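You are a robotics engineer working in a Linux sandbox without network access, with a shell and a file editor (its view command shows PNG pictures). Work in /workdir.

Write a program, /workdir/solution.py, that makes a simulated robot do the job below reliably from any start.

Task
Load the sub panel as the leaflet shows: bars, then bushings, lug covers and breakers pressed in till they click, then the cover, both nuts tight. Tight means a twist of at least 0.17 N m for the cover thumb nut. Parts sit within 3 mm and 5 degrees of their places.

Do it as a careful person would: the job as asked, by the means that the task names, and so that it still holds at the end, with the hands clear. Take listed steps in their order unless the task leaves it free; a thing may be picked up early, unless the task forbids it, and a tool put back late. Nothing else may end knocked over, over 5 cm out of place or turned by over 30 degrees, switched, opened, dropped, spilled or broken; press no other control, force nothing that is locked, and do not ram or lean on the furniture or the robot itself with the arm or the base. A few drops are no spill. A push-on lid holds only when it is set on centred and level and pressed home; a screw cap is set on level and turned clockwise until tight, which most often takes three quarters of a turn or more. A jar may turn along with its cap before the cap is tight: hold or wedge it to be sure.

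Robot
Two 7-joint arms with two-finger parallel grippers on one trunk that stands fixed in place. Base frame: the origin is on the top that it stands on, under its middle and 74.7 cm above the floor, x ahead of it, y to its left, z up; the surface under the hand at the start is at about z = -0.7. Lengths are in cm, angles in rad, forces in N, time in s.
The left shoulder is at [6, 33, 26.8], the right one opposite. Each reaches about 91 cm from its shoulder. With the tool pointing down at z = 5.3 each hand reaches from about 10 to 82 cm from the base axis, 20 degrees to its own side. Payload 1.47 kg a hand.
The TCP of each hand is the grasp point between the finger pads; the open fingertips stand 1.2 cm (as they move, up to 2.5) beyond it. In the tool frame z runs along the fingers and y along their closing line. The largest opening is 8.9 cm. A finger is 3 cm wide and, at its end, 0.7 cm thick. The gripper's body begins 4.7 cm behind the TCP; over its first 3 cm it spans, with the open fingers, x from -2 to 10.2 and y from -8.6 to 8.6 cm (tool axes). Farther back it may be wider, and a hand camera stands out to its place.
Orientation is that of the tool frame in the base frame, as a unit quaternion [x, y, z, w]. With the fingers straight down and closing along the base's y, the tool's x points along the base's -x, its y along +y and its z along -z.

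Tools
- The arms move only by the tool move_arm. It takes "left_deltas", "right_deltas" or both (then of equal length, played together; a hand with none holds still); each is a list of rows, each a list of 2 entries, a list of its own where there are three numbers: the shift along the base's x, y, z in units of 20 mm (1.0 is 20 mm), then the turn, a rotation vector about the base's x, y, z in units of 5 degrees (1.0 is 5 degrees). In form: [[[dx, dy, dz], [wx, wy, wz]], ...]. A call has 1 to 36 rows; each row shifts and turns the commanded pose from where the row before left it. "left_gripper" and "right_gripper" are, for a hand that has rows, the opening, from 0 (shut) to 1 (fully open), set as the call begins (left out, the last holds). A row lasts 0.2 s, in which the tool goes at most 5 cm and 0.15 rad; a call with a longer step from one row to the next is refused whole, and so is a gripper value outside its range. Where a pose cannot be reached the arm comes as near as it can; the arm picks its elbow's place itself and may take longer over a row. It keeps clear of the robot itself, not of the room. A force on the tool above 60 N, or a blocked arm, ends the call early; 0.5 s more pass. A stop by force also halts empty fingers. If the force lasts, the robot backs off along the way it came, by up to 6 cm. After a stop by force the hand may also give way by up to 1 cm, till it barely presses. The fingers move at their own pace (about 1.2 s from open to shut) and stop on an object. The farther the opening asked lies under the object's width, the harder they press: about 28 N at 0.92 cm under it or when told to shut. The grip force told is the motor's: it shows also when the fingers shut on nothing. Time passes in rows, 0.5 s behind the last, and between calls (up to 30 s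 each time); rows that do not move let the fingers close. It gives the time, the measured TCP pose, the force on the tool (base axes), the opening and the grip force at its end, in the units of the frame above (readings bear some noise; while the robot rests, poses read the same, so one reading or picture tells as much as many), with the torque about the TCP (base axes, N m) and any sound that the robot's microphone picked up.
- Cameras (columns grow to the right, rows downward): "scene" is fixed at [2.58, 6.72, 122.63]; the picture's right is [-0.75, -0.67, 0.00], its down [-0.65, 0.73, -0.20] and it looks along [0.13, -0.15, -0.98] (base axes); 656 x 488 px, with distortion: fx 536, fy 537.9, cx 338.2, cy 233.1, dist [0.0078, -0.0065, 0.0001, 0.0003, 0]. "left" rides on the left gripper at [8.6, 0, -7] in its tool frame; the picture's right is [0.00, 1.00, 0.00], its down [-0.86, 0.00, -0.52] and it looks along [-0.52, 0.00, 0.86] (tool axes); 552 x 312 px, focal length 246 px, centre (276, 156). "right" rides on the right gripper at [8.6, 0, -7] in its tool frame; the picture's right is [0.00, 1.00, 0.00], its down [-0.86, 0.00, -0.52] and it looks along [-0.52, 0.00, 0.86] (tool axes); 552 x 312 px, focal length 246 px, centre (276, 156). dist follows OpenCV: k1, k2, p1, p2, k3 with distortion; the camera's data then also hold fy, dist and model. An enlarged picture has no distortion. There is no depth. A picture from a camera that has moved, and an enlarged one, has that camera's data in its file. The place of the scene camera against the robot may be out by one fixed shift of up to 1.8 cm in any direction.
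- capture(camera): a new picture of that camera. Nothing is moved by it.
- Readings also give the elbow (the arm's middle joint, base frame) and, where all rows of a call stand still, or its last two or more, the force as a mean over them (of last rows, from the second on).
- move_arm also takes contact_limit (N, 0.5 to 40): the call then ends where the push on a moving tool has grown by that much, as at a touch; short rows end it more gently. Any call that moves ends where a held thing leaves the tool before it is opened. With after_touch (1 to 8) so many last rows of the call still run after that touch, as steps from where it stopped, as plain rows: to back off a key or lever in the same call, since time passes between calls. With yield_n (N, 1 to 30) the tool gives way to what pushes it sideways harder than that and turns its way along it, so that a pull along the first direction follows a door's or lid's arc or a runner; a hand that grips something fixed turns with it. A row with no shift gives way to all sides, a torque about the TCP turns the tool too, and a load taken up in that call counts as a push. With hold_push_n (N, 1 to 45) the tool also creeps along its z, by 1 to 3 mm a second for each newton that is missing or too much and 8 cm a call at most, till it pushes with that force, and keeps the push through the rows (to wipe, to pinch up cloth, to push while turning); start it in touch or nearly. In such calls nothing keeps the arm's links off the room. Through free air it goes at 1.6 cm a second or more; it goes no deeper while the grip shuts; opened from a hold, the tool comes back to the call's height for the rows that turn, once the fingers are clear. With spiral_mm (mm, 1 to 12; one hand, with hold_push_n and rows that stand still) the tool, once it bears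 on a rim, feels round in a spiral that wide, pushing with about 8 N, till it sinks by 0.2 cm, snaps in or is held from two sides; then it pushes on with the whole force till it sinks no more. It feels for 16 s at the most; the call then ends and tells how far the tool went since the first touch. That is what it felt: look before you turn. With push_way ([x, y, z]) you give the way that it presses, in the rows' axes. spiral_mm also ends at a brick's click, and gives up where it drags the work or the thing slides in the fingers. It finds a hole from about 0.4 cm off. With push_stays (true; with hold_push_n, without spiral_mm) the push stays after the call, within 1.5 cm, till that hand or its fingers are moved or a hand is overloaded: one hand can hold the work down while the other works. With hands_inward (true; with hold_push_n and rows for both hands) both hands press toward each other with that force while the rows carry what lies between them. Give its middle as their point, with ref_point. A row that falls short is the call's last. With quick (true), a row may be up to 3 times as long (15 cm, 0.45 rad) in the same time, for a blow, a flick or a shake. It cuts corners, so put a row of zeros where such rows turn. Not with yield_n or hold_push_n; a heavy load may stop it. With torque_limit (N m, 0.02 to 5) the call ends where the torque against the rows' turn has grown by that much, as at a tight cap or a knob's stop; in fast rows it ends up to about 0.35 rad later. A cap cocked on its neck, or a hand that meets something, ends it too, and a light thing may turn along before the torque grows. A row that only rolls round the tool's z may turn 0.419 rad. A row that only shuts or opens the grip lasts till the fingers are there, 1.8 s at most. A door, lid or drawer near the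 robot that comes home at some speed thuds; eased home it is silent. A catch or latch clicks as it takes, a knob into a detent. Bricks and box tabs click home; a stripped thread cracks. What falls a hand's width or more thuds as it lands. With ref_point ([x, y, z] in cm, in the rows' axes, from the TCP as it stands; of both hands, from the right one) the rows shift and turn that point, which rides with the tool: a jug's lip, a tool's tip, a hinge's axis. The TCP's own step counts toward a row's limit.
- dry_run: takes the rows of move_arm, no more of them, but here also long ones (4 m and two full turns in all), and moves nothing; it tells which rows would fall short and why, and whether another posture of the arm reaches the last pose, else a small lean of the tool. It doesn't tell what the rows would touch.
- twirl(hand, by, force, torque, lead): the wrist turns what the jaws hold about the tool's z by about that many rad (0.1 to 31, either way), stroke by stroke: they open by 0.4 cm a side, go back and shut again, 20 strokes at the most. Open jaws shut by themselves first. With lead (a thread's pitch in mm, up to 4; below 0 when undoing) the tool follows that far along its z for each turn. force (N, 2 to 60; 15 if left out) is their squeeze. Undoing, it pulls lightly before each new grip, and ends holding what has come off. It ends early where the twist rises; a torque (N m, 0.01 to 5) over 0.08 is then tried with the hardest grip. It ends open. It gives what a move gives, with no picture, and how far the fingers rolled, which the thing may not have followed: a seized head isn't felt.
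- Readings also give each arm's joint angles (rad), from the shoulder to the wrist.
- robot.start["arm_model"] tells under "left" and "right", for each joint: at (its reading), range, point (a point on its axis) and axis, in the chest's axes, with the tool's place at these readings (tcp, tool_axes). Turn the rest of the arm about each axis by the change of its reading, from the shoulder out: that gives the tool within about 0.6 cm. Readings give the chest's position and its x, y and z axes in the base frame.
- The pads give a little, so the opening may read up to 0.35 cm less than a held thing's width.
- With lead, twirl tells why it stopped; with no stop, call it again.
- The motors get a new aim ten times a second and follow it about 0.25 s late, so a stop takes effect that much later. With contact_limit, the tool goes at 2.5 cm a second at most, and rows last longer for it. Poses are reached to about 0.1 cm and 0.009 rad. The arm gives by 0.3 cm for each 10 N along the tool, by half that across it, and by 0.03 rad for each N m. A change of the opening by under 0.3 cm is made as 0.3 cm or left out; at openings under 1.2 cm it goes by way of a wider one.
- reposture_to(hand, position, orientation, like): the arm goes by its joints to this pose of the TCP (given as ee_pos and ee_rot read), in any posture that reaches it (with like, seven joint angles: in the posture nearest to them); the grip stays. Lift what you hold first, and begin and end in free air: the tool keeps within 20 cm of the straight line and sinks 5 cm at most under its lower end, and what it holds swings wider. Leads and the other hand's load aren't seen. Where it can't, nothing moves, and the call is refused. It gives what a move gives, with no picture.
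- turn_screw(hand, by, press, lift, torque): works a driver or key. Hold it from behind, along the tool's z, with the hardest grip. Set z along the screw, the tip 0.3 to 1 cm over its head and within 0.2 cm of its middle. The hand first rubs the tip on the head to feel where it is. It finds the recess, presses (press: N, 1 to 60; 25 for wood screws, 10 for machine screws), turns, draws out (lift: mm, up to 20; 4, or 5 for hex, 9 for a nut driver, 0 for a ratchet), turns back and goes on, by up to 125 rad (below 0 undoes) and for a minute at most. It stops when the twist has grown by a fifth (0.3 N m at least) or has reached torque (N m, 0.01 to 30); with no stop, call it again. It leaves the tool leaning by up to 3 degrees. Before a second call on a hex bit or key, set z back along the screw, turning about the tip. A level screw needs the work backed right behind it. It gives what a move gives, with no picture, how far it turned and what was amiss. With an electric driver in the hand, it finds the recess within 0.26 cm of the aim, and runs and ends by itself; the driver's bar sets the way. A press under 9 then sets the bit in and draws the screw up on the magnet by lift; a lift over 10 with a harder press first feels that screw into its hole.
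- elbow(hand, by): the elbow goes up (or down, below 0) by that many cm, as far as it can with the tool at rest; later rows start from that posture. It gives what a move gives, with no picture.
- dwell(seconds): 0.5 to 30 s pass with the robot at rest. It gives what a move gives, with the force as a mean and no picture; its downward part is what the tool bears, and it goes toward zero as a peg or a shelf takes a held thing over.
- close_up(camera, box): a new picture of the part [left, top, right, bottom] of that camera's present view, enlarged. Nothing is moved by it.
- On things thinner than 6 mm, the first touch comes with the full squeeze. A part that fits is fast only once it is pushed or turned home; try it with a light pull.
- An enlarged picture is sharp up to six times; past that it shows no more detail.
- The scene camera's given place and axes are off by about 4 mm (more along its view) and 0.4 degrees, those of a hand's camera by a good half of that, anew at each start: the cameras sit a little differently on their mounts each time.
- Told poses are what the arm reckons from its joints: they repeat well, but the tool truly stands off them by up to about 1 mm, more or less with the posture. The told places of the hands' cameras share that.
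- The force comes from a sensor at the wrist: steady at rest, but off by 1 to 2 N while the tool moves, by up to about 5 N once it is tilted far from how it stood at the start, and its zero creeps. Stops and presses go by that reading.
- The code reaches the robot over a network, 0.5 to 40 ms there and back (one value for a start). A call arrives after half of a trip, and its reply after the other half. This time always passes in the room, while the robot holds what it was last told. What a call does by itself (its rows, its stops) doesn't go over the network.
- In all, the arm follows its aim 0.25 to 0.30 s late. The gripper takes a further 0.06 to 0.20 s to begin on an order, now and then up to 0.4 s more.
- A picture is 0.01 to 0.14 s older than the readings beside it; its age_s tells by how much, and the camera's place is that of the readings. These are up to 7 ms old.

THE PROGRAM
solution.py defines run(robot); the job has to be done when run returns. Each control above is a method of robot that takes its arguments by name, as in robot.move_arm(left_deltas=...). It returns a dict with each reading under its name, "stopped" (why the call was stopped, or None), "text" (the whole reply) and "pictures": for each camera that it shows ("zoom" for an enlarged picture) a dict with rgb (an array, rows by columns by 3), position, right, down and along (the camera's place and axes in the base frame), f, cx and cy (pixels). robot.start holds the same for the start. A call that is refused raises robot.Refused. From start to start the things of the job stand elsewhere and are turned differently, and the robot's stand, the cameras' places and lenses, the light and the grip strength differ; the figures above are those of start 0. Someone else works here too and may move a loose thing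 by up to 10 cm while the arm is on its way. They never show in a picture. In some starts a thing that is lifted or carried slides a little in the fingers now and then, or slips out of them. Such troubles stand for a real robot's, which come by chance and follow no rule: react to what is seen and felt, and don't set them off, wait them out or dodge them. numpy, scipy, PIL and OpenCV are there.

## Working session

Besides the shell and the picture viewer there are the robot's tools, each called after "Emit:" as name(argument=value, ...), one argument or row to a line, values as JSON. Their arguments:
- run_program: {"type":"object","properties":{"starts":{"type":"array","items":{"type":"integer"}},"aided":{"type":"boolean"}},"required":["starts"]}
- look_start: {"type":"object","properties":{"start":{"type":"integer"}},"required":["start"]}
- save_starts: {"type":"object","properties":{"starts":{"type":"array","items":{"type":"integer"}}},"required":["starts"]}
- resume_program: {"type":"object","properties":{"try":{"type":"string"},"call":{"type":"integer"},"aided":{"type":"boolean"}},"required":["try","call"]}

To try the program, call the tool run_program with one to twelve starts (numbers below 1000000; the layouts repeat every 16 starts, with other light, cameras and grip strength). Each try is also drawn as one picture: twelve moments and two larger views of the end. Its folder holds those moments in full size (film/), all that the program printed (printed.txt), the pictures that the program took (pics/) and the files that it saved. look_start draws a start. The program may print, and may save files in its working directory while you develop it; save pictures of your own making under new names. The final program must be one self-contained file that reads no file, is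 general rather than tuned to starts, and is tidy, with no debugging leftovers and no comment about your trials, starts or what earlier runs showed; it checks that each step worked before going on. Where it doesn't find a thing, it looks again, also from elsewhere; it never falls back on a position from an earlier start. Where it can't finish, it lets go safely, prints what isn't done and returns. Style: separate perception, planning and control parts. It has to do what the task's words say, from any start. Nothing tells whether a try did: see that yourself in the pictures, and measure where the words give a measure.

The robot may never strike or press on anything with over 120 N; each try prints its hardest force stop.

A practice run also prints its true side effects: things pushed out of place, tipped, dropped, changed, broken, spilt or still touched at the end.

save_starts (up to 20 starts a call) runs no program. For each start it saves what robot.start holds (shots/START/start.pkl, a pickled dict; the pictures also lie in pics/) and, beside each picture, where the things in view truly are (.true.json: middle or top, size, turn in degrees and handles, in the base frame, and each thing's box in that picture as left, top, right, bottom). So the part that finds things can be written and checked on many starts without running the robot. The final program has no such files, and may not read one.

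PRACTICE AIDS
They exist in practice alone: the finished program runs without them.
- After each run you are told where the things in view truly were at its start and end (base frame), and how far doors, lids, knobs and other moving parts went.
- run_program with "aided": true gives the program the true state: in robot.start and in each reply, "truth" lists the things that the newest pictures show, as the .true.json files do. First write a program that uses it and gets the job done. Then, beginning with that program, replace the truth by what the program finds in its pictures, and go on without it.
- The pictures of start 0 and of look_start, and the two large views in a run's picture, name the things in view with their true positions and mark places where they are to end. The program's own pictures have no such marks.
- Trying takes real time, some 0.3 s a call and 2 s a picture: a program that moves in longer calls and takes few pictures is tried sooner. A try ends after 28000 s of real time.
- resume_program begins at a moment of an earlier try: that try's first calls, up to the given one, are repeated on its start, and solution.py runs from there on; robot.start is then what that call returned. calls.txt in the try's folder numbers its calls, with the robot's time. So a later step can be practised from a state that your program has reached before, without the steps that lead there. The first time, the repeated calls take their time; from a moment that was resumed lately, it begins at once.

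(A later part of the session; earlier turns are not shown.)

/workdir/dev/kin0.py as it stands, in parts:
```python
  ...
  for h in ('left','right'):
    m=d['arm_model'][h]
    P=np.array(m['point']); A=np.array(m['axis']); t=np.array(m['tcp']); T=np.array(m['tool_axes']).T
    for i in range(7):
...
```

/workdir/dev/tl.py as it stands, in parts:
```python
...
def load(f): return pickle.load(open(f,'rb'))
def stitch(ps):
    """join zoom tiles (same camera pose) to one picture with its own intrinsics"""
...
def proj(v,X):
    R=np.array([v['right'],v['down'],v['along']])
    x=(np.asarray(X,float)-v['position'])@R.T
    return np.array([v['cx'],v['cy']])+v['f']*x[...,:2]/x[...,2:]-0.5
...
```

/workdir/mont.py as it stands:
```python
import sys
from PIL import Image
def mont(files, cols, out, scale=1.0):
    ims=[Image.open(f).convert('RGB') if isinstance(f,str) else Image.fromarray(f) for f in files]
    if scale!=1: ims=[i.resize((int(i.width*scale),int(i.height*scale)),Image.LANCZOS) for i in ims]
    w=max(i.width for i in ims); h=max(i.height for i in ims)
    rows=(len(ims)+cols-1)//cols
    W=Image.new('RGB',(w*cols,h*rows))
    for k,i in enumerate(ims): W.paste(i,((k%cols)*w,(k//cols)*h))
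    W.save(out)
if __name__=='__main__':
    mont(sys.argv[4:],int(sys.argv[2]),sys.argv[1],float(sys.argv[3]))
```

View /tmp/m1.png

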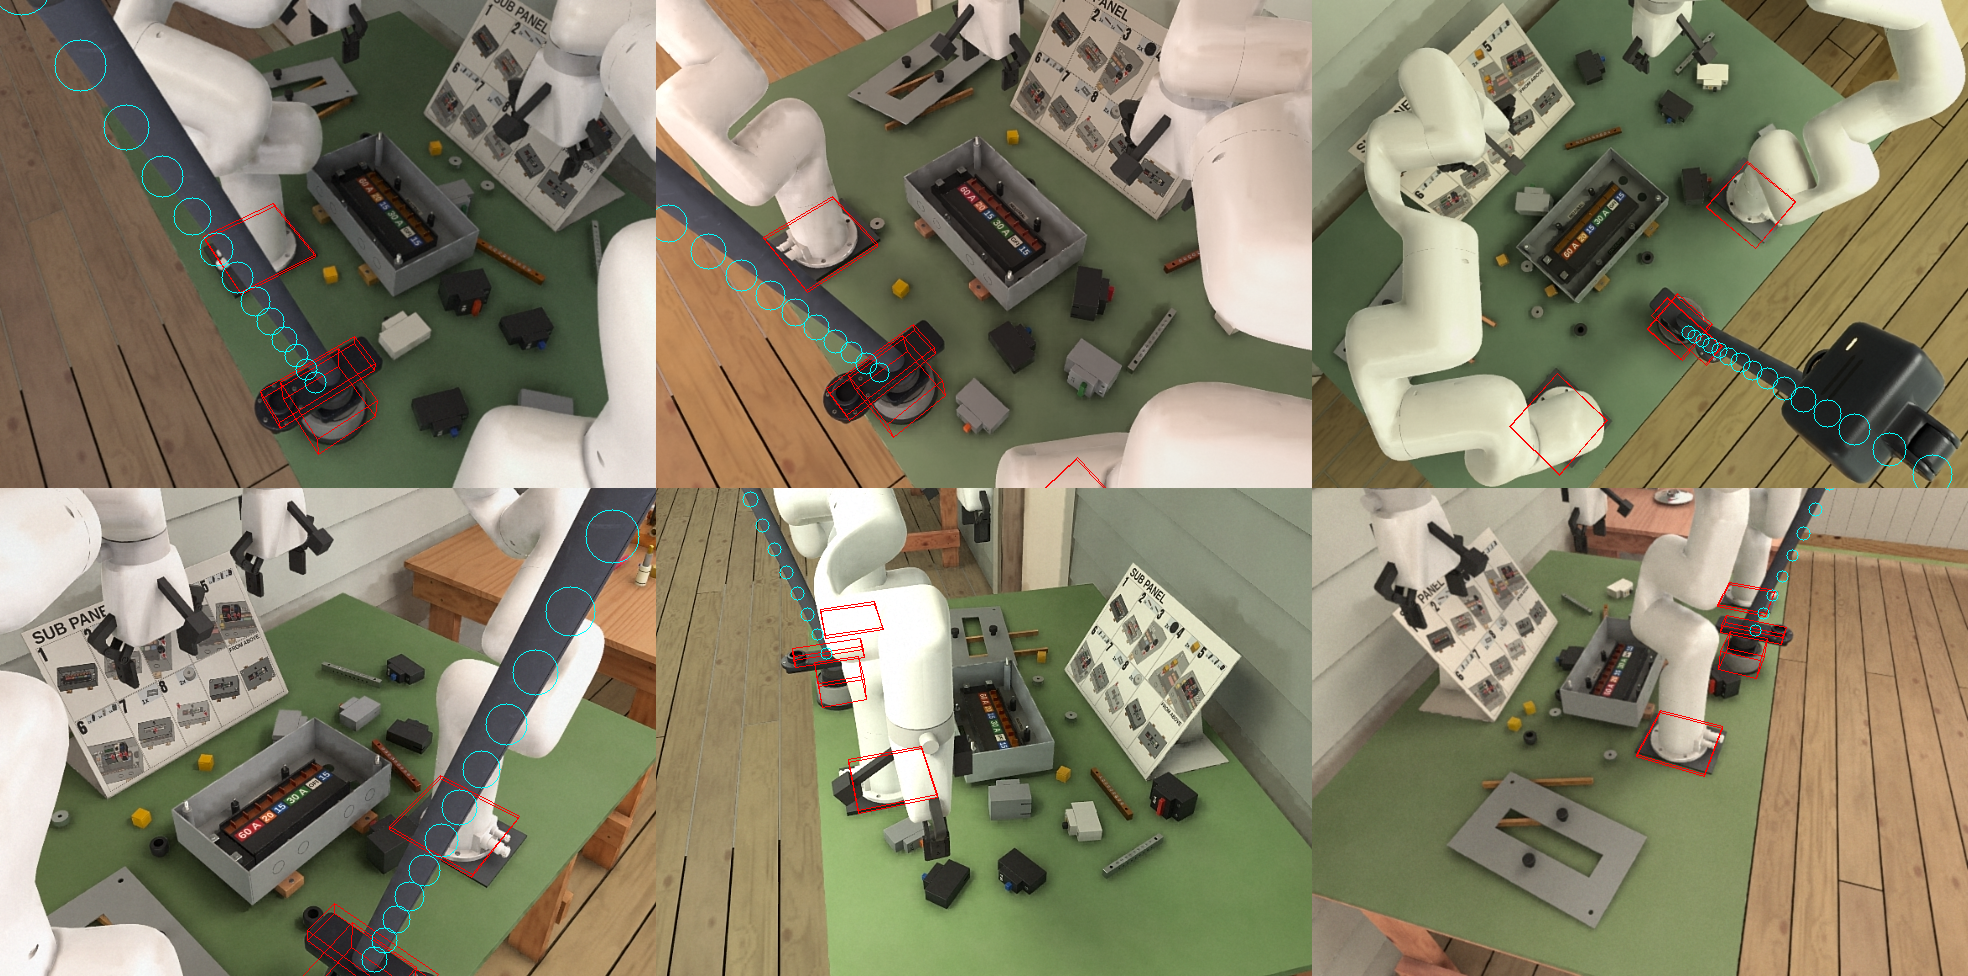

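```bash
df -h /workdir /tmp | cat; mkdir -p /workdir/src; cd /workdir/src; cat > a_geometry.py <<'EOF'
"""Load the sub panel: bars, bushings, lug covers, breakers, cover and nuts.

The file has five parts: geometry and models, perception, planning, control,
and the job itself. Lengths are in cm, forces in N, poses are 4 x 4 matrices
in the base frame unless a name or comment says otherwise.
"""
import heapq
import itertools
from dataclasses import dataclass, field
from functools import lru_cache

import cv2
import numpy as np
from scipy import ndimage
from scipy.spatial.transform import Rotation

RANDOM = np.random.default_rng(0)


class Trouble(Exception):
    """A step did not work out; the caller may try it another way."""


# =============================================================================
# Geometry
# =============================================================================

def shift(x=0.0, y=0.0, z=0.0):
    pose = np.eye(4)
    pose[:3, 3] = x, y, z
    return pose


def twist(step):
    """The pose of a shift step[:3] and a rotation vector step[3:]."""
    pose = shift(*step[:3])
    pose[:3, :3] = Rotation.from_rotvec(step[3:]).as_matrix()
    return pose


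def turn(axis, degrees):
    step = np.zeros(6)
    step[3 + "xyz".index(axis)] = np.radians(degrees)
    return twist(step)


def inverse(pose):
    return np.linalg.inv(pose)


def moved(pose, points):
    """Points (n, 3) carried by one pose, or by each of a stack of poses."""
    return points @ np.swapaxes(pose[..., :3, :3], -1, -2) + pose[..., None, :3, 3]


def gap(start, end):
    """Shift and rotation vector, in base axes, from one pose to another."""
    spin = end[..., :3, :3] @ np.swapaxes(start[..., :3, :3], -1, -2)
    return np.concatenate([end[..., :3, 3] - start[..., :3, 3],
                           Rotation.from_matrix(spin).as_rotvec()], axis=-1)


def nudged(pose, step):
    """The pose after a shift and a turn about its own origin, in base axes."""
    return shift(*pose[:3, 3]) @ twist(step) @ shift(*-pose[:3, 3]) @ pose


def raised(pose, height):
    return shift(z=height) @ pose


def heading(pose):
    """Direction of the pose's x axis on the table, in degrees."""
    return np.degrees(np.arctan2(pose[1, 0], pose[0, 0]))


def length(vectors):
    return np.linalg.norm(vectors, axis=-1)


def spread(half, spacing):
    """Evenly spaced values from -half to half, both ends included."""
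    return np.linspace(-half, half, int(np.ceil(2 * half / spacing)) + 1)


class Shape:
    """A set of boxes and cylinders. One without height is a flat mark."""

    def __init__(self, poses=(), halves=(), rounds=()):
        self.poses = np.reshape(poses, (-1, 4, 4))
        self.halves = np.reshape(halves, (-1, 3)).astype(float)
        self.rounds = np.array(rounds, bool)

    def __add__(self, other):
        return Shape(np.concatenate([self.poses, other.poses]),
                     np.concatenate([self.halves, other.halves]),
                     np.concatenate([self.rounds, other.rounds]))

    def at(self, pose):
        return Shape(pose @ self.poses, self.halves, self.rounds)

    def grown(self, margin):
        solid = self.halves[:, 2] > 0
        return Shape(self.poses[solid], self.halves[solid] + margin, self.rounds[solid])

    def solids(self):
        for pose, half, is_round in zip(self.poses, self.halves, self.rounds):
            if half[2] > 0:
                yield pose, half, is_round

    def distance(self, points, reach=10.0):
        """Signed distance of each point from the solids, at most reach."""
        flat = points.reshape(-1, 3).astype(np.float32).T.copy()
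        nearest = np.full(flat.shape[1], reach, np.float32)
        for pose, half, is_round in self.solids():
            bound = np.abs(pose[:3, :3]) @ half + reach
            close = np.flatnonzero((np.abs(flat[0] - np.float32(pose[0, 3])) < bound[0])
                                   & (np.abs(flat[1] - np.float32(pose[1, 3])) < bound[1])
                                   & (np.abs(flat[2] - np.float32(pose[2, 3])) < bound[2]))
            local = pose[:3, :3].T @ (flat[:, close] - pose[:3, 3:])
            over = np.abs(local) - half[:, None]
            if is_round:
                over = np.stack([np.hypot(local[0], local[1]) - half[0], over[2]])
            outside = np.sqrt((np.maximum(over, 0) ** 2).sum(0))
            nearest[close] = np.minimum(nearest[close], outside + np.minimum(over.max(0), 0))
        return nearest.reshape(points.shape[:-1])

    def hides(self, eye, points):
        """Whether a solid lies between the eye and each point."""
        hidden = np.zeros(len(points), bool)
        for pose, half, is_round in self.solids():
            origin = (eye - pose[:3, 3]) @ pose[:3, :3]
            rays = ((points - eye) @ pose[:3, :3]).T + 1e-9
            near = (-np.sign(rays) * half[:, None] - origin[:, None]) / rays
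            far = (np.sign(rays) * half[:, None] - origin[:, None]) / rays
            enter, leave = np.maximum(near.max(0), 0), np.minimum(far.min(0), 1)
            if is_round:
                square = rays[0] ** 2 + rays[1] ** 2
                middle = -(origin[:2] @ rays[:2]) / square
                root = middle ** 2 - (origin[:2] @ origin[:2] - half[0] ** 2) / square
                root = np.sqrt(np.maximum(root, 0))
                enter, leave = np.maximum(enter, middle - root), np.minimum(leave, middle + root)
            hidden |= enter < leave
        return hidden

    def skin(self, spacing):
        """Points all over the surfaces of the solids."""
        parts = []
        for pose, half, is_round in self.solids():
            grid = np.stack(np.meshgrid(*[spread(h, spacing) for h in half]), -1).reshape(-1, 3)
            grid = grid[(np.abs(grid) > half - 1e-6).any(1)]
            if is_round:
                grid[:, :2] *= np.minimum(1, half[0] / (length(grid[:, :2]) + 1e-9))[:, None]
            parts.append(moved(pose, grid))
        return np.concatenate(parts)

    def outline(self, eye, spacing):
        """Points and directions of the edges that show to the eye."""
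        points, tangents = [], []
        for pose, half, is_round in zip(self.poses, self.halves, self.rounds):
            edges = cylinder_edges if is_round else box_edges
            for spots, tangent in edges(half, (eye - pose[:3, 3]) @ pose[:3, :3], spacing):
                points.append(moved(pose, spots))
                tangents.append(np.broadcast_to(tangent, spots.shape) @ pose[:3, :3].T)
        if not points:
            return np.zeros((0, 3)), np.zeros((0, 3))
        points, tangents = np.concatenate(points), np.concatenate(tangents)
        free = ~self.grown(-0.02).hides(eye, points)
        return points[free], tangents[free]


def stations(half, spacing):
    """Places along an edge that keep clear of its ends."""
    count = max(1, int(round(2 * half / spacing)))
    return (np.arange(count) + 0.5 - count / 2) * 2 * max(half - 0.1, half / 2) / count


def box_edges(half, eye, spacing):
    for axis in range(3):
        first, second = (axis + 1) % 3, (axis + 2) % 3
        for signs in itertools.product((-1, 1), repeat=2):
            corner = np.zeros(3)
            corner[[first, second]] = np.array(signs)
            if half[2] == 0:
                shows = corner[2] > 0 and eye[2] > 0
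            else:
                shows = (corner * eye > half)[[first, second]].any()
            if shows and half[axis] > 0.2:
                tangent = np.eye(3)[axis]
                yield corner * half + stations(half[axis], spacing)[:, None] * tangent, tangent


def cylinder_edges(half, eye, spacing):
    radius, up = half[0], np.array([0.0, 0.0, 1.0])
    angles = np.linspace(0, 2 * np.pi, max(8, int(2 * np.pi * radius / spacing)), endpoint=False)
    out = np.stack([np.cos(angles), np.sin(angles), 0 * angles], 1)
    for sign in (1, -1) if half[2] else (1,):
        shows = (sign * eye[2] > half[2]) | ((out @ eye > radius) & (half[2] > 0))
        yield out[shows] * radius + sign * half[2] * up, np.cross(up, out[shows])
    away = np.hypot(eye[0], eye[1])
    if half[2] > 0.2 and away > 2 * radius:
        for sign in (1, -1):
            angle = np.arctan2(eye[1], eye[0]) + sign * np.arccos(radius / away)
            foot = radius * np.array([np.cos(angle), np.sin(angle), 0])
            yield foot + stations(half[2], spacing)[:, None] * up, up


def box(x, y, z):
    """A box from a (low, high) pair, or from a half width, along each axis."""
    ends = np.array([sorted(a) if np.ndim(a) else (-a, a) for a in (x, y, z)], float)
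    return Shape(shift(*ends.mean(1)), (ends[:, 1] - ends[:, 0]) / 2, [False])


def cylinder(x, y, diameter, z):
    return Shape(shift(x, y, np.mean(z)), [diameter / 2, diameter / 2, (z[1] - z[0]) / 2], [True])


def union(shapes):
    return sum(shapes, Shape())


EOF
cat > b_models.py <<'EOF'
# =============================================================================
# Models: the panel, its parts and the robot
# =============================================================================
# The panel's frame lies on the table under its middle. Its x runs along the
# row of breakers, away from the lugs; its y points to the neutral bar.

FLOOR, PAN, RIM = 2.0, 4.42, 8.7
PITCH = 2.54
PIN_X, PIN_Y, POST_TOP = 5.5, 6.3, 4.3
HOLE_X, HOLE_Y = 12.6, 3.0
LUG_X, LUG_Y, LUG_FOOT = -12.78, 2.6, 4.0
STUDS, STUD_TOP = ((-13.6, 7.1), (13.6, -7.1)), 10.3
COVER_THICK, KNOB_Y = 0.3, 5.3
SHOULDER, FACE = 4.2, 5.6
LABEL_Y = (-0.55, 1.25)
# The row of breakers: the colour of each label, its middle and its poles.
WAYS = (("red", -3.0, 2), ("orange", -1.5, 1), ("blue", -0.5, 1),
        ("green", 1.0, 2), ("white", 2.5, 1), ("blue", 3.5, 1))

LABELS = union(box((x * PITCH - n * PITCH / 2 + 0.2, x * PITCH + n * PITCH / 2 - 0.2),
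                   LABEL_Y, (PAN, PAN)) for _, x, n in WAYS)
CASE = union([box(15.2, (8.5 * s, 8.7 * s), (FLOOR - 0.2, RIM)) for s in (-1, 1)]
             + [box((15.0 * s, 15.2 * s), 8.7, (FLOOR - 0.2, RIM)) for s in (-1, 1)]
             + [box(15.0, 8.5, (FLOOR - 0.2, FLOOR))])
BATTENS = union(box((7.2 * s, 11.0 * s), 11.3, (0, FLOOR - 0.2)) for s in (-1, 1))
INSIDE = union(
    [box(10.35, 3.9, (FLOOR, PAN)), box((-13.6, -10.35), 3.9, (FLOOR, 3.6))]
    + [box(10.35, (3.9 * s, 4.15 * s), (FLOOR, 5.0)) for s in (-1, 1)]
    + [box((x * PITCH - 0.07, x * PITCH + 0.07), (2.0, 3.3), (PAN, 5.3))
       for x in np.arange(-3.5, 4)]
    + [cylinder(PIN_X * a, PIN_Y * b, d, z) for a in (-1, 1) for b in (-1, 1)
       for d, z in ((1.3, (FLOOR, POST_TOP)), (0.5, (POST_TOP, 5.5)))]
    + [box((LUG_X - 0.7, LUG_X + 0.7), (LUG_Y * s - 0.7, LUG_Y * s + 0.7), (3.6, 5.1))
       for s in (-1, 1)]
    + [cylinder(HOLE_X, HOLE_Y * s, 2.25, (FLOOR, FLOOR)) for s in (-1, 1)]
    + [cylinder(x, y, d, z) for x, y in STUDS
       for d, z in ((1.4, (FLOOR, RIM)), (0.6, (RIM, STUD_TOP)))])
PANEL = CASE + INSIDE + LABELS

# The leaflet's frame lies under the middle of its front edge, x pointing behind it.
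LEAFLET_FACE = box((0, 29.7), 21.0, (-0.2, 0)).at(turn("y", -63))
LEAFLET = LEAFLET_FACE + box((7, 19.5), 16.0, (0, 12))


def breaker_shape(poles):
    """Upright, with the slot that takes the stab toward +y."""
    side = poles * PITCH / 2 - 0.03
    return (box(side, 3.8, (0, SHOULDER)) + box(side, 2.2, (SHOULDER, FACE))
            + box(side - 0.7, (-1.2, -0.4), (FACE, 6.6)))


BAR = (box(7.0, 0.55, (0, 1.6))
       + union(cylinder(PIN_X * s, 0, 0.65, (1.6, 1.6)) for s in (-1, 1)))
BUSHING = (cylinder(0, 0, 2.9, (0.8, 2.3)) + cylinder(0, 0, 2.15, (0, 0.8))
           + cylinder(0, 0, 1.6, (2.3, 2.3)))
LUG_COVER = box(1.05, 1.05, (0, 2.1)) + box(0.75, 0.75, (0, 0)).at(turn("x", 180))
NUT = cylinder(0, 0, 2.65, (0, 1.5)) + cylinder(0, 0, 0.66, (1.5, 1.5))
COVER = union(
    [box(15.5, 9.0, (0, COVER_THICK)), box(10.27, 2.35, (COVER_THICK, COVER_THICK))]
    + [cylinder(x, y, 0.85, (COVER_THICK, COVER_THICK)) for x, y in STUDS]
    + [cylinder(0, KNOB_Y * s, d, z) for s in (-1, 1)
       for d, z in ((1.4, (COVER_THICK, 1.4)), (2.2, (1.4, 2.6)))])

# What belongs to the robot's stand: the camera mast and the arms' base plates.
MAST = (cylinder(0, 0, 11.0, (-2, 9)) + box((-11, 7.5), 3.0, (9, 12))
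        + cylinder(0, 0, 5.0, (0, 70)).at(shift(-0.5, 0, 11) @ turn("y", -12))
        + box((-24, 0), 9.0, (70, 92)))
PLATES = union(box((-3, 13.6), (25.4 * s, 40.6 * s), (-2, 0))
               + cylinder(6, 33 * s, 12.8, (0, 1.2)) for s in (-1, 1))

OPEN = 8.88
CAMERA = np.array([[0, -0.8555, -0.5178, 8.6], [1, 0, 0, 0],
                   [0, -0.5178, 0.8555, -7.0], [0, 0, 0, 1]])
# Capsules round the right arm standing straight up, from its shoulder: the
# number of joints before the link, two ends and a radius.
LINKS = ((0, (0, 0, -22), (0, 0, -11), 5.0),
         (1, (0, 0, -11), (0, 0, 0), 5.0), (1, (0, 0, 0), (0, 5, 0), 5.2),
         (2, (0, 8.5, 0), (0, 8.5, 11), 5.2), (2, (0, 8.5, 11), (0, 0, 15), 5.0),
         (3, (0, 0, 17), (5, 0, 28.5), 5.0), (3, (5.25, 0, 29.3), (5.25, -4, 29.3), 5.0),
         (4, (5.25, -8.5, 29.3), (-1, -8, 39), 4.6), (4, (-1, -8, 39), (-2.5, 0, 42), 4.6),
         (4, (-2.5, 0, 42), (-2.5, 0, 49), 4.5),
         (5, (-2.5, 0, 49), (-2.5, -6.5, 58), 3.6), (5, (-2.5, -6.5, 58), (-2.5, -6, 63.5), 4.0),
         (6, (-2.5, -4, 63.5), (-2.5, 0, 63.5), 4.6), (6, (-2.5, 0, 63.5), (-10.1, 0, 62), 4.5),
         (6, (-10.1, 0, 61), (-10.1, 0, 71), 4.3))


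def fingertip(opening):
    """How far the fingertips stand beyond the TCP; they swing on 5.5 cm links."""
    return np.sqrt(5.5 ** 2 - (opening / 2 - 0.89) ** 2) - 3.0


def strut(start, end, half_x, half_thick):
    """A box between two (y, z) places of the tool frame."""
    (y, z), along = np.add(start, end) / 2, np.subtract(end, start)
    angle = np.degrees(np.arctan2(along[1], along[0]))
    return box(half_x, length(along) / 2, half_thick).at(shift(0, y, z) @ turn("x", angle))


def fingers_shape(opening):
    y, tip = opening / 2, fingertip(opening)
    elbow = (np.interp(opening, (0, 2.9, 5.3, OPEN), (4.8, 6.1, 7.1, 8.2)),
             np.interp(opening, (0, 2.9, 5.3, OPEN), (-4.0, -4.5, -5.3, -6.8)))
    joint, heel = (y + 1.05, tip - 4.6), (y + 2.9, tip - 6.2)
    finger = (box(1.5, (y, y + 0.65), (tip - 3.9, tip))
              + box(0.85, (y + 0.65, y + 1.25), (tip - 3.9, tip - 1.0))
              + box(1.4, (y + 0.3, y + 1.7), (tip - 5.3, tip - 3.9))
              + strut(joint, heel, 1.3, 0.65) + strut(heel, elbow, 0.7, 0.6)
              + strut(np.add(elbow, (0.1, 0.4)), (3.5, -9.3), 0.7, 0.55)
              + strut(joint, (2.0, -7.6), 1.4, 0.6))
    return finger + finger.at(turn("z", 180))


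HOUSING = (box(2.6, 5.2, (-8.0, -4.7)) + box(3.5, 5.2, (-15.0, -8.0))
           + box((-5.7, -3.3), 1.7, (-11.8, -7.8)))
CAMERA_CASE = box(1.3, 1.3, (-2.7, -0.2)).at(CAMERA) + box((3.5, 8), 0.6, (-12, -8.5))


@lru_cache(maxsize=None)
def gripper_points(opening):
    return np.concatenate([fingers_shape(opening).skin(0.8), HOUSING.skin(1.8),
                           CAMERA_CASE.skin(1.4)])


EOF
cd ../dev; cat > chk_grip.py <<'EOF'
from tl import *
exec(open('../src/a_geometry.py').read()+open('../src/b_models.py').read())
L=load('/workdir/runs/004_start4/x2.pkl')
ims=[]
for k in (0,1,2,4,5,6):
    q=stitch(L[2*k:2*k+2]); st=q['st']; T=np.eye(4); T[:3,:3]=Rot.from_quat(st['left_ee_rot']).as_matrix(); T[:3,3]=np.array(st['left_ee_pos'])
    T=shift(0.15,0,-0.35)@T
    S=(fingers_shape(st['left_opening'])+HOUSING+CAMERA_CASE).at(T)
    P,_=S.outline(q['position'],0.08); im=q['rgb'].copy()
    for u,v in proj(q,P).round().astype(int): cv2.circle(im,(u,v),0,(255,0,0),-1)
    ims.append(im[::-1,::-1] if 0 else im)
mont(ims,3,'/tmp/m1.png'); print(len(gripper_points(2.9)))
EOF
python3 chk_grip.py
```

```text
Filesystem      Size  Used Avail Use% Mounted on
/dev/vda        252G  1.6G   80G   2% /
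/dev/vda        252G  1.6G   80G   2% /
1140
```

View /tmp/m1.png

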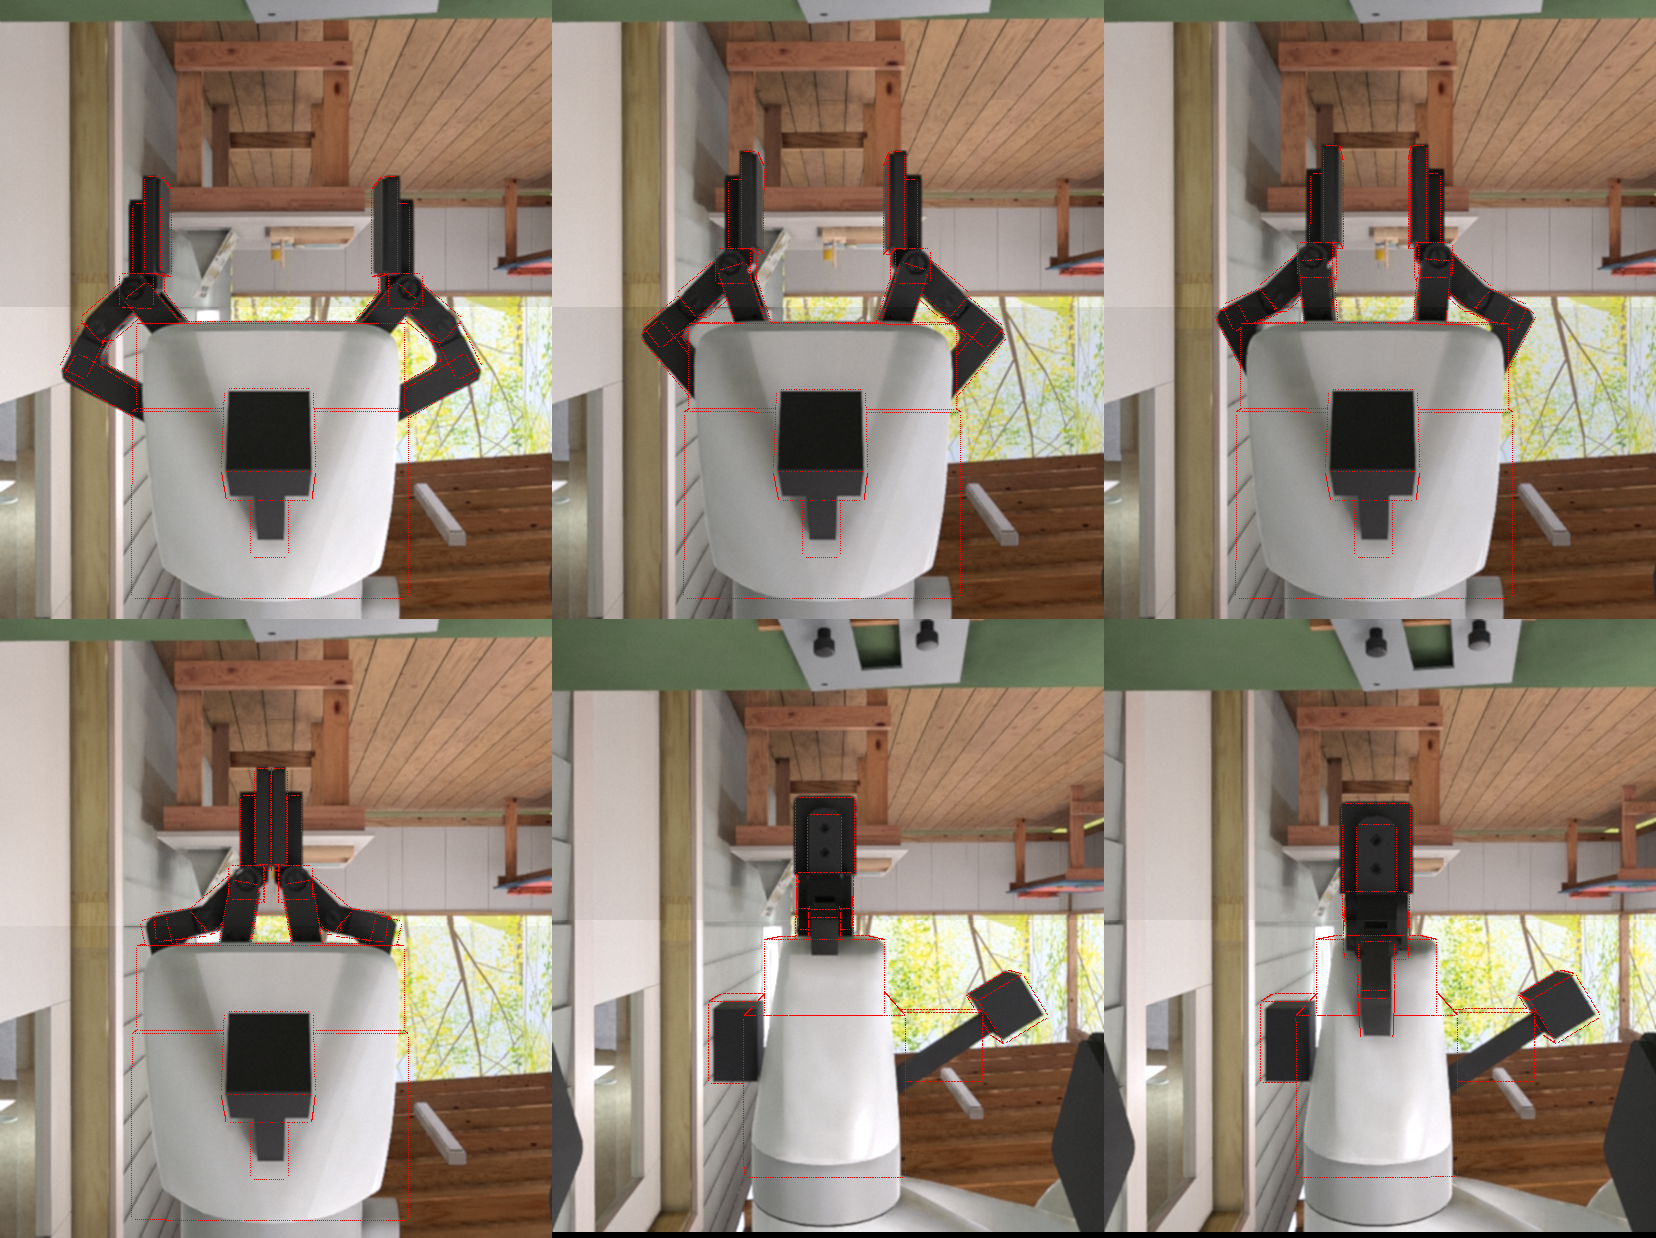

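```bash
cd /workdir/src; cat > d_motion.py <<'EOF'
# =============================================================================
# Planning: the arms' postures and paths
# =============================================================================

class Chain:
    """Kinematics and outline of one arm; every method takes stacks of postures."""

    def __init__(self, start, name):
        model = start["arm_model"][name]
        chest = shift(*start["chest position"])
        chest[:3, :3] = np.transpose(start["chest axes"])
        self.points = moved(chest, np.array(model["point"], float))
        self.axes = np.array(model["axis"]) @ chest[:3, :3].T
        self.axes /= length(self.axes)[:, None]
        self.limits = np.array(model["range"], float)
        self.shoulder = self.points[0].copy()
        self.side = np.sign(self.shoulder[1])
        tool = shift(*model["tcp"])
        tool[:3, :3] = Rotation.from_matrix(np.transpose(model["tool_axes"])).as_matrix()
        undo = self.frames(-np.array([model["at"]]), reverse=True)[0]
        self.straight_tool = undo[7] @ chest @ tool
        self.points = np.array([moved(undo[k], self.points[k:k + 1])[0] for k in range(7)])
        self.axes = np.array([undo[k, :3, :3] @ self.axes[k] for k in range(7)])
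        self._fill_with_balls()

    def _fill_with_balls(self):
        balls = []
        for link, a, b, radius in LINKS:
            for share in np.linspace(0, 1, int(length(np.subtract(b, a)) / 3.5) + 2):
                centre = np.add(a, share * np.subtract(b, a)) * (1, -self.side, 1)
                balls.append((link, *(centre + self.shoulder), radius))
        hand = ([(0, y, z, 4.0) for y in (-2, 2) for z in (-7.5, -12.5)]
                + [(0, y, -6, 2.2) for y in (-6.5, 6.5)] + [(0, y, -1, 2.6) for y in (-4, 0, 4)]
                + [(-4.5, 0, -9.8, 2.6), (9.2, 0, -8.2, 2.2), (5.5, 0, -10.2, 1.6)])
        for *centre, radius in hand:
            balls.append((7, *moved(self.straight_tool, np.array([centre]))[0], radius))
        balls = np.array(balls)
        self.links, self.centres, self.radii = balls[:, 0].astype(int), balls[:, 1:4], balls[:, 4]
        a, b = self.links[:, None], self.links[None, :]
        self.pairs = np.nonzero(((a <= 1) & (b >= 4)) | ((a <= 3) & (b >= 6))
                                | ((a == 2) & (b == 5)) | ((a == 4) & (b == 7)))

    def frames(self, postures, reverse=False):
        """How each link has moved from its place in the straight arm: (n, 8, 4, 4)."""
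        frames = np.tile(np.eye(4), (len(postures), 8, 1, 1))
        for k, (axis, point) in enumerate(zip(self.axes, self.points)):
            cross = np.cross(np.eye(3), axis)
            angle = postures[:, k, None, None]
            step = frames[:, 7].copy()
            step[:, :3, :3] += np.sin(angle) * cross + (1 - np.cos(angle)) * (cross @ cross)
            step[:, :3, 3] = point - step[:, :3, :3] @ point
            if reverse:
                step = frames[:, k] @ step @ inverse(frames[:, k])
            frames[:, k + 1] = step @ frames[:, k] if reverse else frames[:, k] @ step
        return frames

    def tool(self, postures):
        return self.frames(postures)[:, 7] @ self.straight_tool

    def jacobian(self, frames):
        """Tool motion for each joint, with 20 cm counted like one radian."""
        axes = np.einsum("nkij,kj->nki", frames[:, :7, :3, :3], self.axes)
        points = np.einsum("nkij,kj->nki", frames[:, :7, :3, :3], self.points)
        tcp = (frames[:, 7] @ self.straight_tool)[:, None, :3, 3]
        arms = tcp - points - frames[:, :7, :3, 3]
        return np.concatenate([np.cross(axes, arms) / 20, axes], 2).transpose(0, 2, 1)

    def follow(self, postures, poses, steps=5, frozen=()):
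        """The postures that least joint motion leads to, and whether they reach the poses."""
        postures = postures.copy()
        for step in range(steps + 1):
            frames = self.frames(postures)
            error = gap(frames[:, 7] @ self.straight_tool, poses) / (20, 20, 20, 1, 1, 1)
            if step == steps:
                break
            jacobian = self.jacobian(frames)
            jacobian[:, :, list(frozen)] = 0
            damping = (1e-4 + 0.05 * (error ** 2).sum(1))[:, None, None] * np.eye(6)
            back = jacobian.transpose(0, 2, 1)
            change = back @ np.linalg.solve(jacobian @ back + damping, error[..., None])
            postures += change[..., 0]
        return postures, length(error) < 2e-3

    def postures_for(self, poses):
        """Postures that reach the poses, and the number of the pose that each reaches."""
        swings = np.array([0, -0.5, 0.5, -1.0, 1.0, -1.6, 0, -0.9, 0.9])
        flips = np.array([0, 0, 0, 0, 0, 0, 1, 1, 1])
        owner = np.repeat(np.arange(len(poses)), len(swings))
        swings, flips = np.tile(swings, len(poses)), np.tile(flips, len(poses))
        wrist = poses[owner, :3, 3] - 25 * poses[owner, :3, 2] - self.shoulder
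        reach = np.clip(length(wrist), 20, 62)
        seeds = np.zeros((len(owner), 7))
        seeds[:, 0] = -self.side * np.arctan2(wrist[:, 1], wrist[:, 0]) - swings
        seeds[:, 1] = np.interp(reach, (20, 40, 62), (-0.6, 0.1, 1.0))
        seeds[:, 2] = swings
        seeds[:, 3] = np.interp(reach, (20, 40, 62), (2.6, 1.9, 0.8))
        seeds[:, 4] = np.pi * flips
        seeds[:, 5] = np.where(flips, -0.6, 1.0)
        wanted = np.swapaxes(self.tool(seeds)[:, :3, :3], 1, 2) @ poses[owner, :3, :3]
        seeds[:, 6] = -self.side * np.arctan2(wanted[:, 1, 0] - wanted[:, 0, 1],
                                              wanted[:, 0, 0] + wanted[:, 1, 1])
        postures, good = self.follow(seeds, poses[owner], 14, frozen=[2])
        postures[:, ::2] = (postures[:, ::2] + np.pi) % (2 * np.pi) - np.pi
        good &= self.slack(postures) > 0.08
        return postures[good], owner[good]

    def slack(self, postures):
        """How far the postures stay from the nearest joint stop."""
        return np.minimum(postures - self.limits[:, 0], self.limits[:, 1] - postures).min(-1)

    def balls(self, postures):
        frames = self.frames(postures)[:, self.links]
        return np.einsum("nkij,kj->nki", frames[..., :3, :3], self.centres) + frames[..., :3, 3]

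    def self_clearance(self, balls):
        a, b = self.pairs
        balls = balls.astype(np.float32)
        return (length(balls[:, a] - balls[:, b]) - self.radii[a] - self.radii[b]).min(1)

    def awkwardness(self, postures):
        """Low for postures far from the stops, with the elbow up and the tool nimble."""
        frames = self.frames(postures)
        elbow = moved(frames[:, 3], self.points[3:4])[:, 0] - self.shoulder
        jacobian = self.jacobian(frames)
        nimble = np.sqrt(np.abs(np.linalg.eigvalsh(jacobian @ jacobian.transpose(0, 2, 1))[:, 0]))
        return (12 * np.maximum(0, 0.5 - self.slack(postures)) + 0.1 * (30 - elbow[:, 2])
                + 20 * np.maximum(0, 0.3 - nimble) + 0.3 * np.abs(postures[:, 2])
                + 0.2 * np.abs(postures[:, 4]))


class Space:
    """The room as one arm meets it: things to keep clear of, and the other arm."""

    def __init__(self, chain, obstacles, other_balls, other_radii):
        self.chain, self.obstacles = chain, obstacles
        self.other_balls, self.other_radii = other_balls.astype(np.float32), other_radii

    def _from_other_arm(self, points, radii):
        flat = points.reshape(-1, 3).astype(np.float32)
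        square = ((flat ** 2).sum(1)[:, None] + (self.other_balls ** 2).sum(1)
                  - 2 * flat @ self.other_balls.T)
        apart = (np.sqrt(np.maximum(square, 0)) - self.other_radii).min(1)
        return (apart.reshape(points.shape[:2]) - radii).min(1)

    def link_clearance(self, postures):
        """Room round the arm's links; the hand counts only against the robot itself."""
        chain = self.chain
        balls = chain.balls(postures)
        links = (chain.links >= 2) & (chain.links < 7)
        room = (self.obstacles.distance(balls[:, links], 12) - chain.radii[links]).min(1)
        return np.minimum.reduce([room, chain.self_clearance(balls) + 1.0,
                                  self._from_other_arm(balls, chain.radii) - 1.5])

    def clearance(self, postures, cargo):
        """Room round the whole arm; cargo holds points of hand and load, in the tool frame."""
        points = moved(self.chain.tool(postures), cargo)
        own = self.chain.balls(postures)[:, self.chain.links <= 4]
        tips = points[:, ::7]
        apart = length(tips[:, :, None] - own[:, None]) - self.chain.radii[self.chain.links <= 4]
        return np.minimum.reduce([self.link_clearance(postures), apart.min((1, 2)),
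                                  self.obstacles.distance(points, 4).min(1),
                                  self._from_other_arm(points, 0.0) - 1.5])

    def tracks(self, paths, near=None):
        """Ways to lead the tool along paths of poses (n, steps, 4, 4), the best first.

        Each is (cost, number of the path, postures along it).
        """
        postures, owner = self.chain.postures_for(paths[:, -1])
        if not len(owner):
            return []
        track = [postures]
        good = np.ones(len(owner), bool)
        for step in range(paths.shape[1] - 2, -1, -1):
            postures, reached = self.chain.follow(postures, paths[owner, step])
            good &= reached & (self.chain.slack(postures) > 0.08)
            track.insert(0, postures)
        track, owner = np.stack(track, 1)[good], owner[good]
        if not len(owner):
            return []
        flat = track.reshape(-1, 7)
        room = self.link_clearance(flat).reshape(len(owner), -1).min(1)
        cost = (self.chain.awkwardness(flat).reshape(len(owner), -1).max(1)
                + 0.6 * np.maximum(0, 4.5 - room))
        if near is not None:
            cost += 0.3 * length(track[:, 0] - near)
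        return [(cost[k], owner[k], track[k]) for k in np.argsort(cost) if room[k] > 1.0]

    def _stepping_stones(self, start, goal, cargo, margin, scatter):
        between = start + np.linspace(0, 1, 5)[:, None] * (goal - start)
        stones = []
        for height in (5, 12, 22):
            poses = shift(z=height) @ self.chain.tool(between)
            postures, reached = self.chain.follow(between, poses, 10)
            stones.append(postures[reached])
        stones = np.concatenate(stones + [between])
        extra = stones[RANDOM.integers(len(stones), size=120)] + RANDOM.normal(0, scatter, (120, 7))
        stones = np.concatenate([stones, extra])
        stones = stones[self.chain.slack(stones) > 0.08]
        return stones[self.clearance(stones, cargo) > margin][:70]

    def route(self, start, goal, cargo, margin=2.5):
        """Postures to pass on a clear way from start to goal, the goal included."""
        ends = self.clearance(np.array([start, goal]), cargo)

        def is_clear(a, b):
            count = int(np.abs(b - a).max() / 0.05) + 2
            line = a + np.linspace(0, 1, count)[:, None] * (b - a)
            tcp = self.chain.tool(np.concatenate([line, [start, goal]]))[:, :3, 3]
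            need = np.minimum(margin, np.min([ends[k] - 0.3 + 0.1 * length(tcp[:-2] - tcp[k - 2])
                                              for k in (0, 1)], axis=0))
            return bool((self.clearance(line, cargo) > need).all())

        if is_clear(start, goal):
            return [goal]
        for scatter in (0.3, 0.6, 0.9):
            nodes = [start, goal, *self._stepping_stones(start, goal, cargo, margin, scatter)]
            queue, done, checks = [(0.0, 0.0, [0])], set(), 0
            while queue and checks < 250:
                _, spent, path = heapq.heappop(queue)
                if path[-1] in done:
                    continue
                checks += 1
                if len(path) > 1 and not is_clear(nodes[path[-2]], nodes[path[-1]]):
                    continue
                if path[-1] == 1:
                    return [nodes[k] for k in path[1:]]
                done.add(path[-1])
                for k in set(range(len(nodes))) - done:
                    cost = spent + 0.3 + length(nodes[k] - nodes[path[-1]])
                    guess = cost + 1.5 * length(nodes[k] - goal) + 0.3 * (k != 1)
                    heapq.heappush(queue, (guess, cost, path + [k]))
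        raise Trouble("no clear way for the arm")


def looking(target, distance, bearing, slant):
    """The tool pose whose camera looks at the target, slanted from straight down."""
    camera = (shift(*target) @ turn("z", bearing) @ turn("y", 180 - slant) @ turn("z", 90)
              @ shift(z=-distance))
    return camera @ inverse(CAMERA)


EOF
cd ../dev; cat > t_kin.py <<'EOF'
from tl import *
import time
for f in 'a_geometry b_models d_motion'.split(): exec(open(f'../src/{f}.py').read())
np.set_printoptions(precision=2,suppress=True,linewidth=160)
d=load('../shots/4/start.pkl')
C={h:Chain(d,h) for h in ('left','right')}
for h,c in C.items():
    print(c.points,c.axes,c.straight_tool)
    q=np.array([d[h+'_joint angles']]); print(c.tool(q),d[h+'_ee_pos'],c.self_clearance(c.balls(q)))
print(looking((31,-2,3),32,0,31.18))
c=C['right']
S=Space(c,MAST,C['left'].balls(np.array([d['left_joint angles']]))[0],c.radii)
for b in (0,90,180,270):
    t=time.time(); r=S.tracks(np.array([[looking((40,-30,0),48,b,0)]]))
    print(b,time.time()-t); 
    for x in r[:9]: print('  ',round(x[0],2),x[2][0])
EOF
python3 t_kin.py
```

```text
[[  6.02  32.99  26.79]
 [  6.02  32.99  26.79]
 [  6.02  32.99  56.09]
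 [ 11.27  32.99  56.09]
 [  3.52  32.99  90.35]
 [  3.52  32.99  90.35]
 [ -4.08  32.99 100.05]] [[ 0.  0. -1.]
 [-0.  1.  0.]
 [-0. -0. -1.]
 [-0.  1.  0.]
 [-0. -0. -1.]
 [-0.  1. -0.]
 [-0. -0. -1.]] [[ -1.     0.     0.    -4.08]
 [ -0.    -1.     0.    32.99]
 [  0.     0.     1.   115.02]
 [  0.     0.     0.     1.  ]]
[[[-1.   -0.   -0.   37.39]
  [-0.    1.    0.   11.76]
  [ 0.    0.   -1.   38.58]
  [ 0.    0.    0.    1.  ]]] [37.34, 11.77, 38.6] [15.9]
[[  6.04 -33.01  26.79]
 [  6.04 -33.01  26.79]
 [  6.04 -33.01  56.09]
 [ 11.29 -33.01  56.09]
 [  3.54 -33.    90.34]
 [  3.54 -33.    90.34]
 [ -4.06 -33.01 100.04]] [[ 0.  0.  1.]
 [-0.  1.  0.]
 [ 0. -0.  1.]
 [-0.  1. -0.]
 [ 0.  0.  1.]
 [-0.  1. -0.]
 [ 0.  0.  1.]] [[ -1.     0.     0.    -4.06]
 [ -0.    -1.     0.   -33.01]
 [  0.     0.     1.   115.02]
 [  0.     0.     0.     1.  ]]
[[[ -1.   -0.    0.   39.7]
  [ -0.    1.   -0.  -23.9]
  [ -0.   -0.   -1.   28.5]
  [  0.    0.    0.    1. ]]] [39.64, -23.89, 28.51] [17.26]
[[-1.   -0.   -0.   23.03]
 [-0.    1.   -0.   -2.  ]
 [ 0.   -0.   -1.   23.38]
 [ 0.    0.    0.    1.  ]]
0 0.0069119930267333984
   1.68 [ 2.13 -0.58 -1.6   1.39 -0.32  2.19 -2.6 ]
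   4.74 [-0.78  0.26  1.    1.41 -0.09  2.12 -2.9 ]
90 0.006613016128540039
   0.13 [ 0.54 -0.28  0.    1.95 -0.47  1.75  2.09]
   0.3 [-0.08 -0.33  0.5   1.97 -0.35  1.68  1.95]
   0.34 [ 1.15 -0.32 -0.5   1.93 -0.58  1.84  2.22]
180 0.006409168243408203
   1.1 [ 0.15 -1.05  0.    2.59 -0.09  1.07  0.17]
270 0.006688833236694336
   0.18 [-0.39 -0.37  0.    2.05  0.5   1.68 -1.96]
   0.37 [ 0.26 -0.45 -0.5   2.07  0.33  1.58 -1.77]
   0.43 [-1.05 -0.44  0.5   2.02  0.66  1.81 -2.13]
   5.88 [-1.14  0.19  0.9   1.59 -2.76 -1.56  1.31]
```

```bash
cd /workdir/dev; cat > t_cam.py <<'EOF'
from tl import *
for f in 'a_geometry b_models'.split(): exec(open(f'../src/{f}.py').read())
np.set_printoptions(precision=2,suppress=True,linewidth=160)
def rel(p,st,h):
    T=shift(*st[h+'_ee_pos']); T[:3,:3]=Rot.from_quat(st[h+'_ee_rot']).as_matrix()
    C=shift(*p['position']); C[:3,:3]=np.array([p['right'],p['down'],p['along']]).T
    g=gap(CAMERA,inverse(T)@C); return np.r_[g[:3],np.degrees(g[3:])]
for v in load('V1.pkl'): print(rel(v,v['st'],'right'))
for s in range(6):
    d=load(f'../shots/{s}/start.pkl'); print(s,rel(d['pictures']['left'],d,'left'),rel(d['pictures']['right'],d,'right'))
EOF
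python3 t_cam.py
```

```text
[ 0.03  0.05  0.07 -0.06 -0.06  0.  ]
[ 0.05  0.09  0.05 -0.02  0.06  0.1 ]
[0.08 0.07 0.05 0.04 0.01 0.07]
[ 0.05  0.05  0.09 -0.14 -0.03  0.03]
[ 0.02  0.06  0.08 -0.    0.02  0.01]
[ 0.08  0.07  0.09 -0.01  0.12  0.02]
[ 0.05  0.08  0.07 -0.05  0.04  0.13]
0 [-0.11  0.02 -0.06 -0.06 -0.    0.09] [ 0.08  0.05  0.09 -0.02 -0.07  0.03]
1 [-0.11  0.02 -0.05  0.06  0.03  0.1 ] [0.04 0.05 0.07 0.08 0.03 0.02]
2 [-0.09  0.02 -0.05  0.02  0.01 -0.1 ] [ 0.08  0.07  0.07  0.04  0.03 -0.14]
3 [-0.1   0.04 -0.04 -0.02 -0.01  0.02] [ 0.04  0.07  0.02 -0.01  0.04 -0.06]
4 [-0.12 -0.01 -0.03 -0.03 -0.    0.05] [ 0.07  0.09  0.07 -0.04 -0.07  0.12]
5 [-0.13  0.02 -0.05  0.07  0.1   0.07] [0.07 0.1  0.07 0.08 0.07 0.04]
```

```bash
cd /workdir/src; cat > f_control.py <<'EOF'
# =============================================================================
# Control: the hands and their cameras
# =============================================================================

class Rig:
    """The link to the robot, with its newest readings."""

    def __init__(self, robot):
        self.robot, self.reading = robot, robot.start
        self.hands = {name: Hand(self, name) for name in ("left", "right")}

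    def call(self, tool, **arguments):
        try:
            reply = getattr(self.robot, tool)(**arguments)
        except self.robot.Refused as refusal:
            raise Trouble(f"{tool} was refused: {refusal}") from None
        if "left_ee_pos" in reply:
            self.reading = reply
        return reply

    def other(self, hand):
        return next(h for h in self.hands.values() if h is not hand)


class Hand:
    """One arm with its gripper and camera."""

    def __init__(self, rig, name):
        self.rig, self.name = rig, name
        self.chain = Chain(rig.reading, name)
        self.aim = self.pose
        self.lens_fix = np.eye(4)

    def read(self, what):
        return np.array(self.rig.reading[f"{self.name}_{what}"], float)

    @property
    def pose(self):
        pose = shift(*self.read("ee_pos"))
        pose[:3, :3] = Rotation.from_quat(self.read("ee_rot")).as_matrix()
        return pose

    @property
    def posture(self):
        return self.read("joint angles")

    @property
    def opening(self):
        return float(self.read("opening"))

    def play(self, steps, opening=None, **options):
        """Run rows given as shifts in cm and rotation vectors in rad."""
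        rows = [[(step[:3] / 2).tolist(), (np.degrees(step[3:]) / 5).tolist()] for step in steps]
        options[f"{self.name}_deltas"] = rows
        if opening is not None:
            options[f"{self.name}_gripper"] = float(np.clip(opening / OPEN, 0, 1))
        reply = self.rig.call("move_arm", **options)
        for step in steps:
            self.aim = nudged(self.aim, step)
        if reply["stopped"] or "commanded pose" in reply["text"]:
            self.aim = self.pose
        return reply

    def glide(self, *goals, pace=2.5, **options):
        """Go in straight lines through the goals, at most pace cm a row."""
        steps, start = [], self.aim
        for goal in goals:
            step = gap(start, goal)
            count = int(max(length(step[:3]) / pace, length(step[3:]) / 0.12)) + 1
            steps += [step / count] * count
            start = goal
        for first in range(0, len(steps), 36):
            reply = self.play(steps[first:first + 36], **options)
            if reply["stopped"]:
                break
        return reply

    def set_opening(self, opening):
        return self.play([np.zeros(6)], opening)

    def swing(self, posture):
        """Go by the joints to the posture, in stretches short enough to foresee."""
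        start = self.posture
        count = int(np.abs((posture - start) * (1, 1, 1, 1, 0.6, 1, 0.3)).max() / 0.9) + 1
        for share in np.arange(1, count + 1) / count:
            step = start + share * (posture - start)
            pose = self.chain.tool(step[None])[0]
            reply = self.rig.call(
                "reposture_to", hand=self.name, position=pose[:3, 3].tolist(), like=step.tolist(),
                orientation=Rotation.from_matrix(pose[:3, :3]).as_quat().tolist())
            self.aim = self.pose
            if reply["stopped"]:
                raise Trouble(f"the {self.name} arm was stopped: {reply['stopped']}")

    def picture(self, window=None):
        """A picture of the whole view, or of a window (left, top, right, bottom) of it."""
        if window is None:
            shot = self.rig.call("capture", camera=self.name)["pictures"][self.name]
        else:
            reply = self.rig.call("close_up", camera=self.name, box=[float(w) for w in window])
            shot = reply["pictures"]["zoom"]
        return shot


EOF
cd ../dev; cat > x5.py <<'EOF'
import pickle, time
def run(robot):
    np.set_printoptions(precision=2,suppress=True,linewidth=160)
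    rig=Rig(robot); log=[]
    obst=MAST+PLATES+box((-10,90),120,(-5,11))+box((49,90),120,(0,28))+box((78,99),150,(0,150))
    def space(h):
        o=rig.other(h); return Space(h.chain,obst,o.chain.balls(o.posture[None])[0],o.chain.radii)
    def go(h,poses):
        S=space(h); cargo=gripper_points(OPEN)[::3]
        t=time.time()
        for c,k,tr in S.tracks(np.array(poses)[:,None],h.posture):
            if S.clearance(tr,cargo)[0]<2.5: continue
            r=S.route(h.posture,tr[0],cargo)
            t=time.time()-t
            for q in r: h.swing(q)
            print(h.name,k,round(c,2),len(r),round(t,2),tr[0],'err',h.posture-tr[0],gap(h.pose,poses[k]),rig.reading['time'])
            return True
        print('none'); return False
    def shots(h,tag):
        for w in (None,(0,0,276,156),(276,0,552,156),(0,156,276,312),(276,156,552,312)):
            p=dict(h.picture(w)); p['tag']=tag; p['cam']=h.name; p['st']={k:v for k,v in rig.reading.items() if k!='pictures'}; log.append(p)
    L,R=rig.hands['left'],rig.hands['right']
    park=lambda h: go(h,[shift(22,62*h.chain.side,36)@turn('z',b)@turn('y',180) for b in range(0,360,45)])
    park(L)
    for h,ys in ((R,((16,-62),(48,-60),(48,-30),(22,-14),(48,0))),(L,((16,62),(48,60),(48,30),(22,14),(16,0)))):
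        for x,y in ys:
            eye=np.array([x,y,47.]); tgt=np.array([x+(32-x)*0.3,y*0.9,0]); d=tgt-eye
            poses=[]
            for b in range(0,360,45):
                z=d/length(d); yv=np.array([np.cos(np.radians(b)),np.sin(np.radians(b)),0]); xv=np.cross(yv,z); xv/=length(xv)
                C=shift(*eye); C[:3,:3]=np.array([xv,np.cross(z,xv),z]).T; poses.append(C@inverse(CAMERA))
            if go(h,poses): shots(h,'survey')
        park(h)
    pickle.dump(log,open('survey.pkl','wb'))
    print(rig.reading['text'])
EOF
cat ../src/{a_geometry,b_models,d_motion,f_control}.py x5.py > ../solution.py
```

```text
(no output)
```

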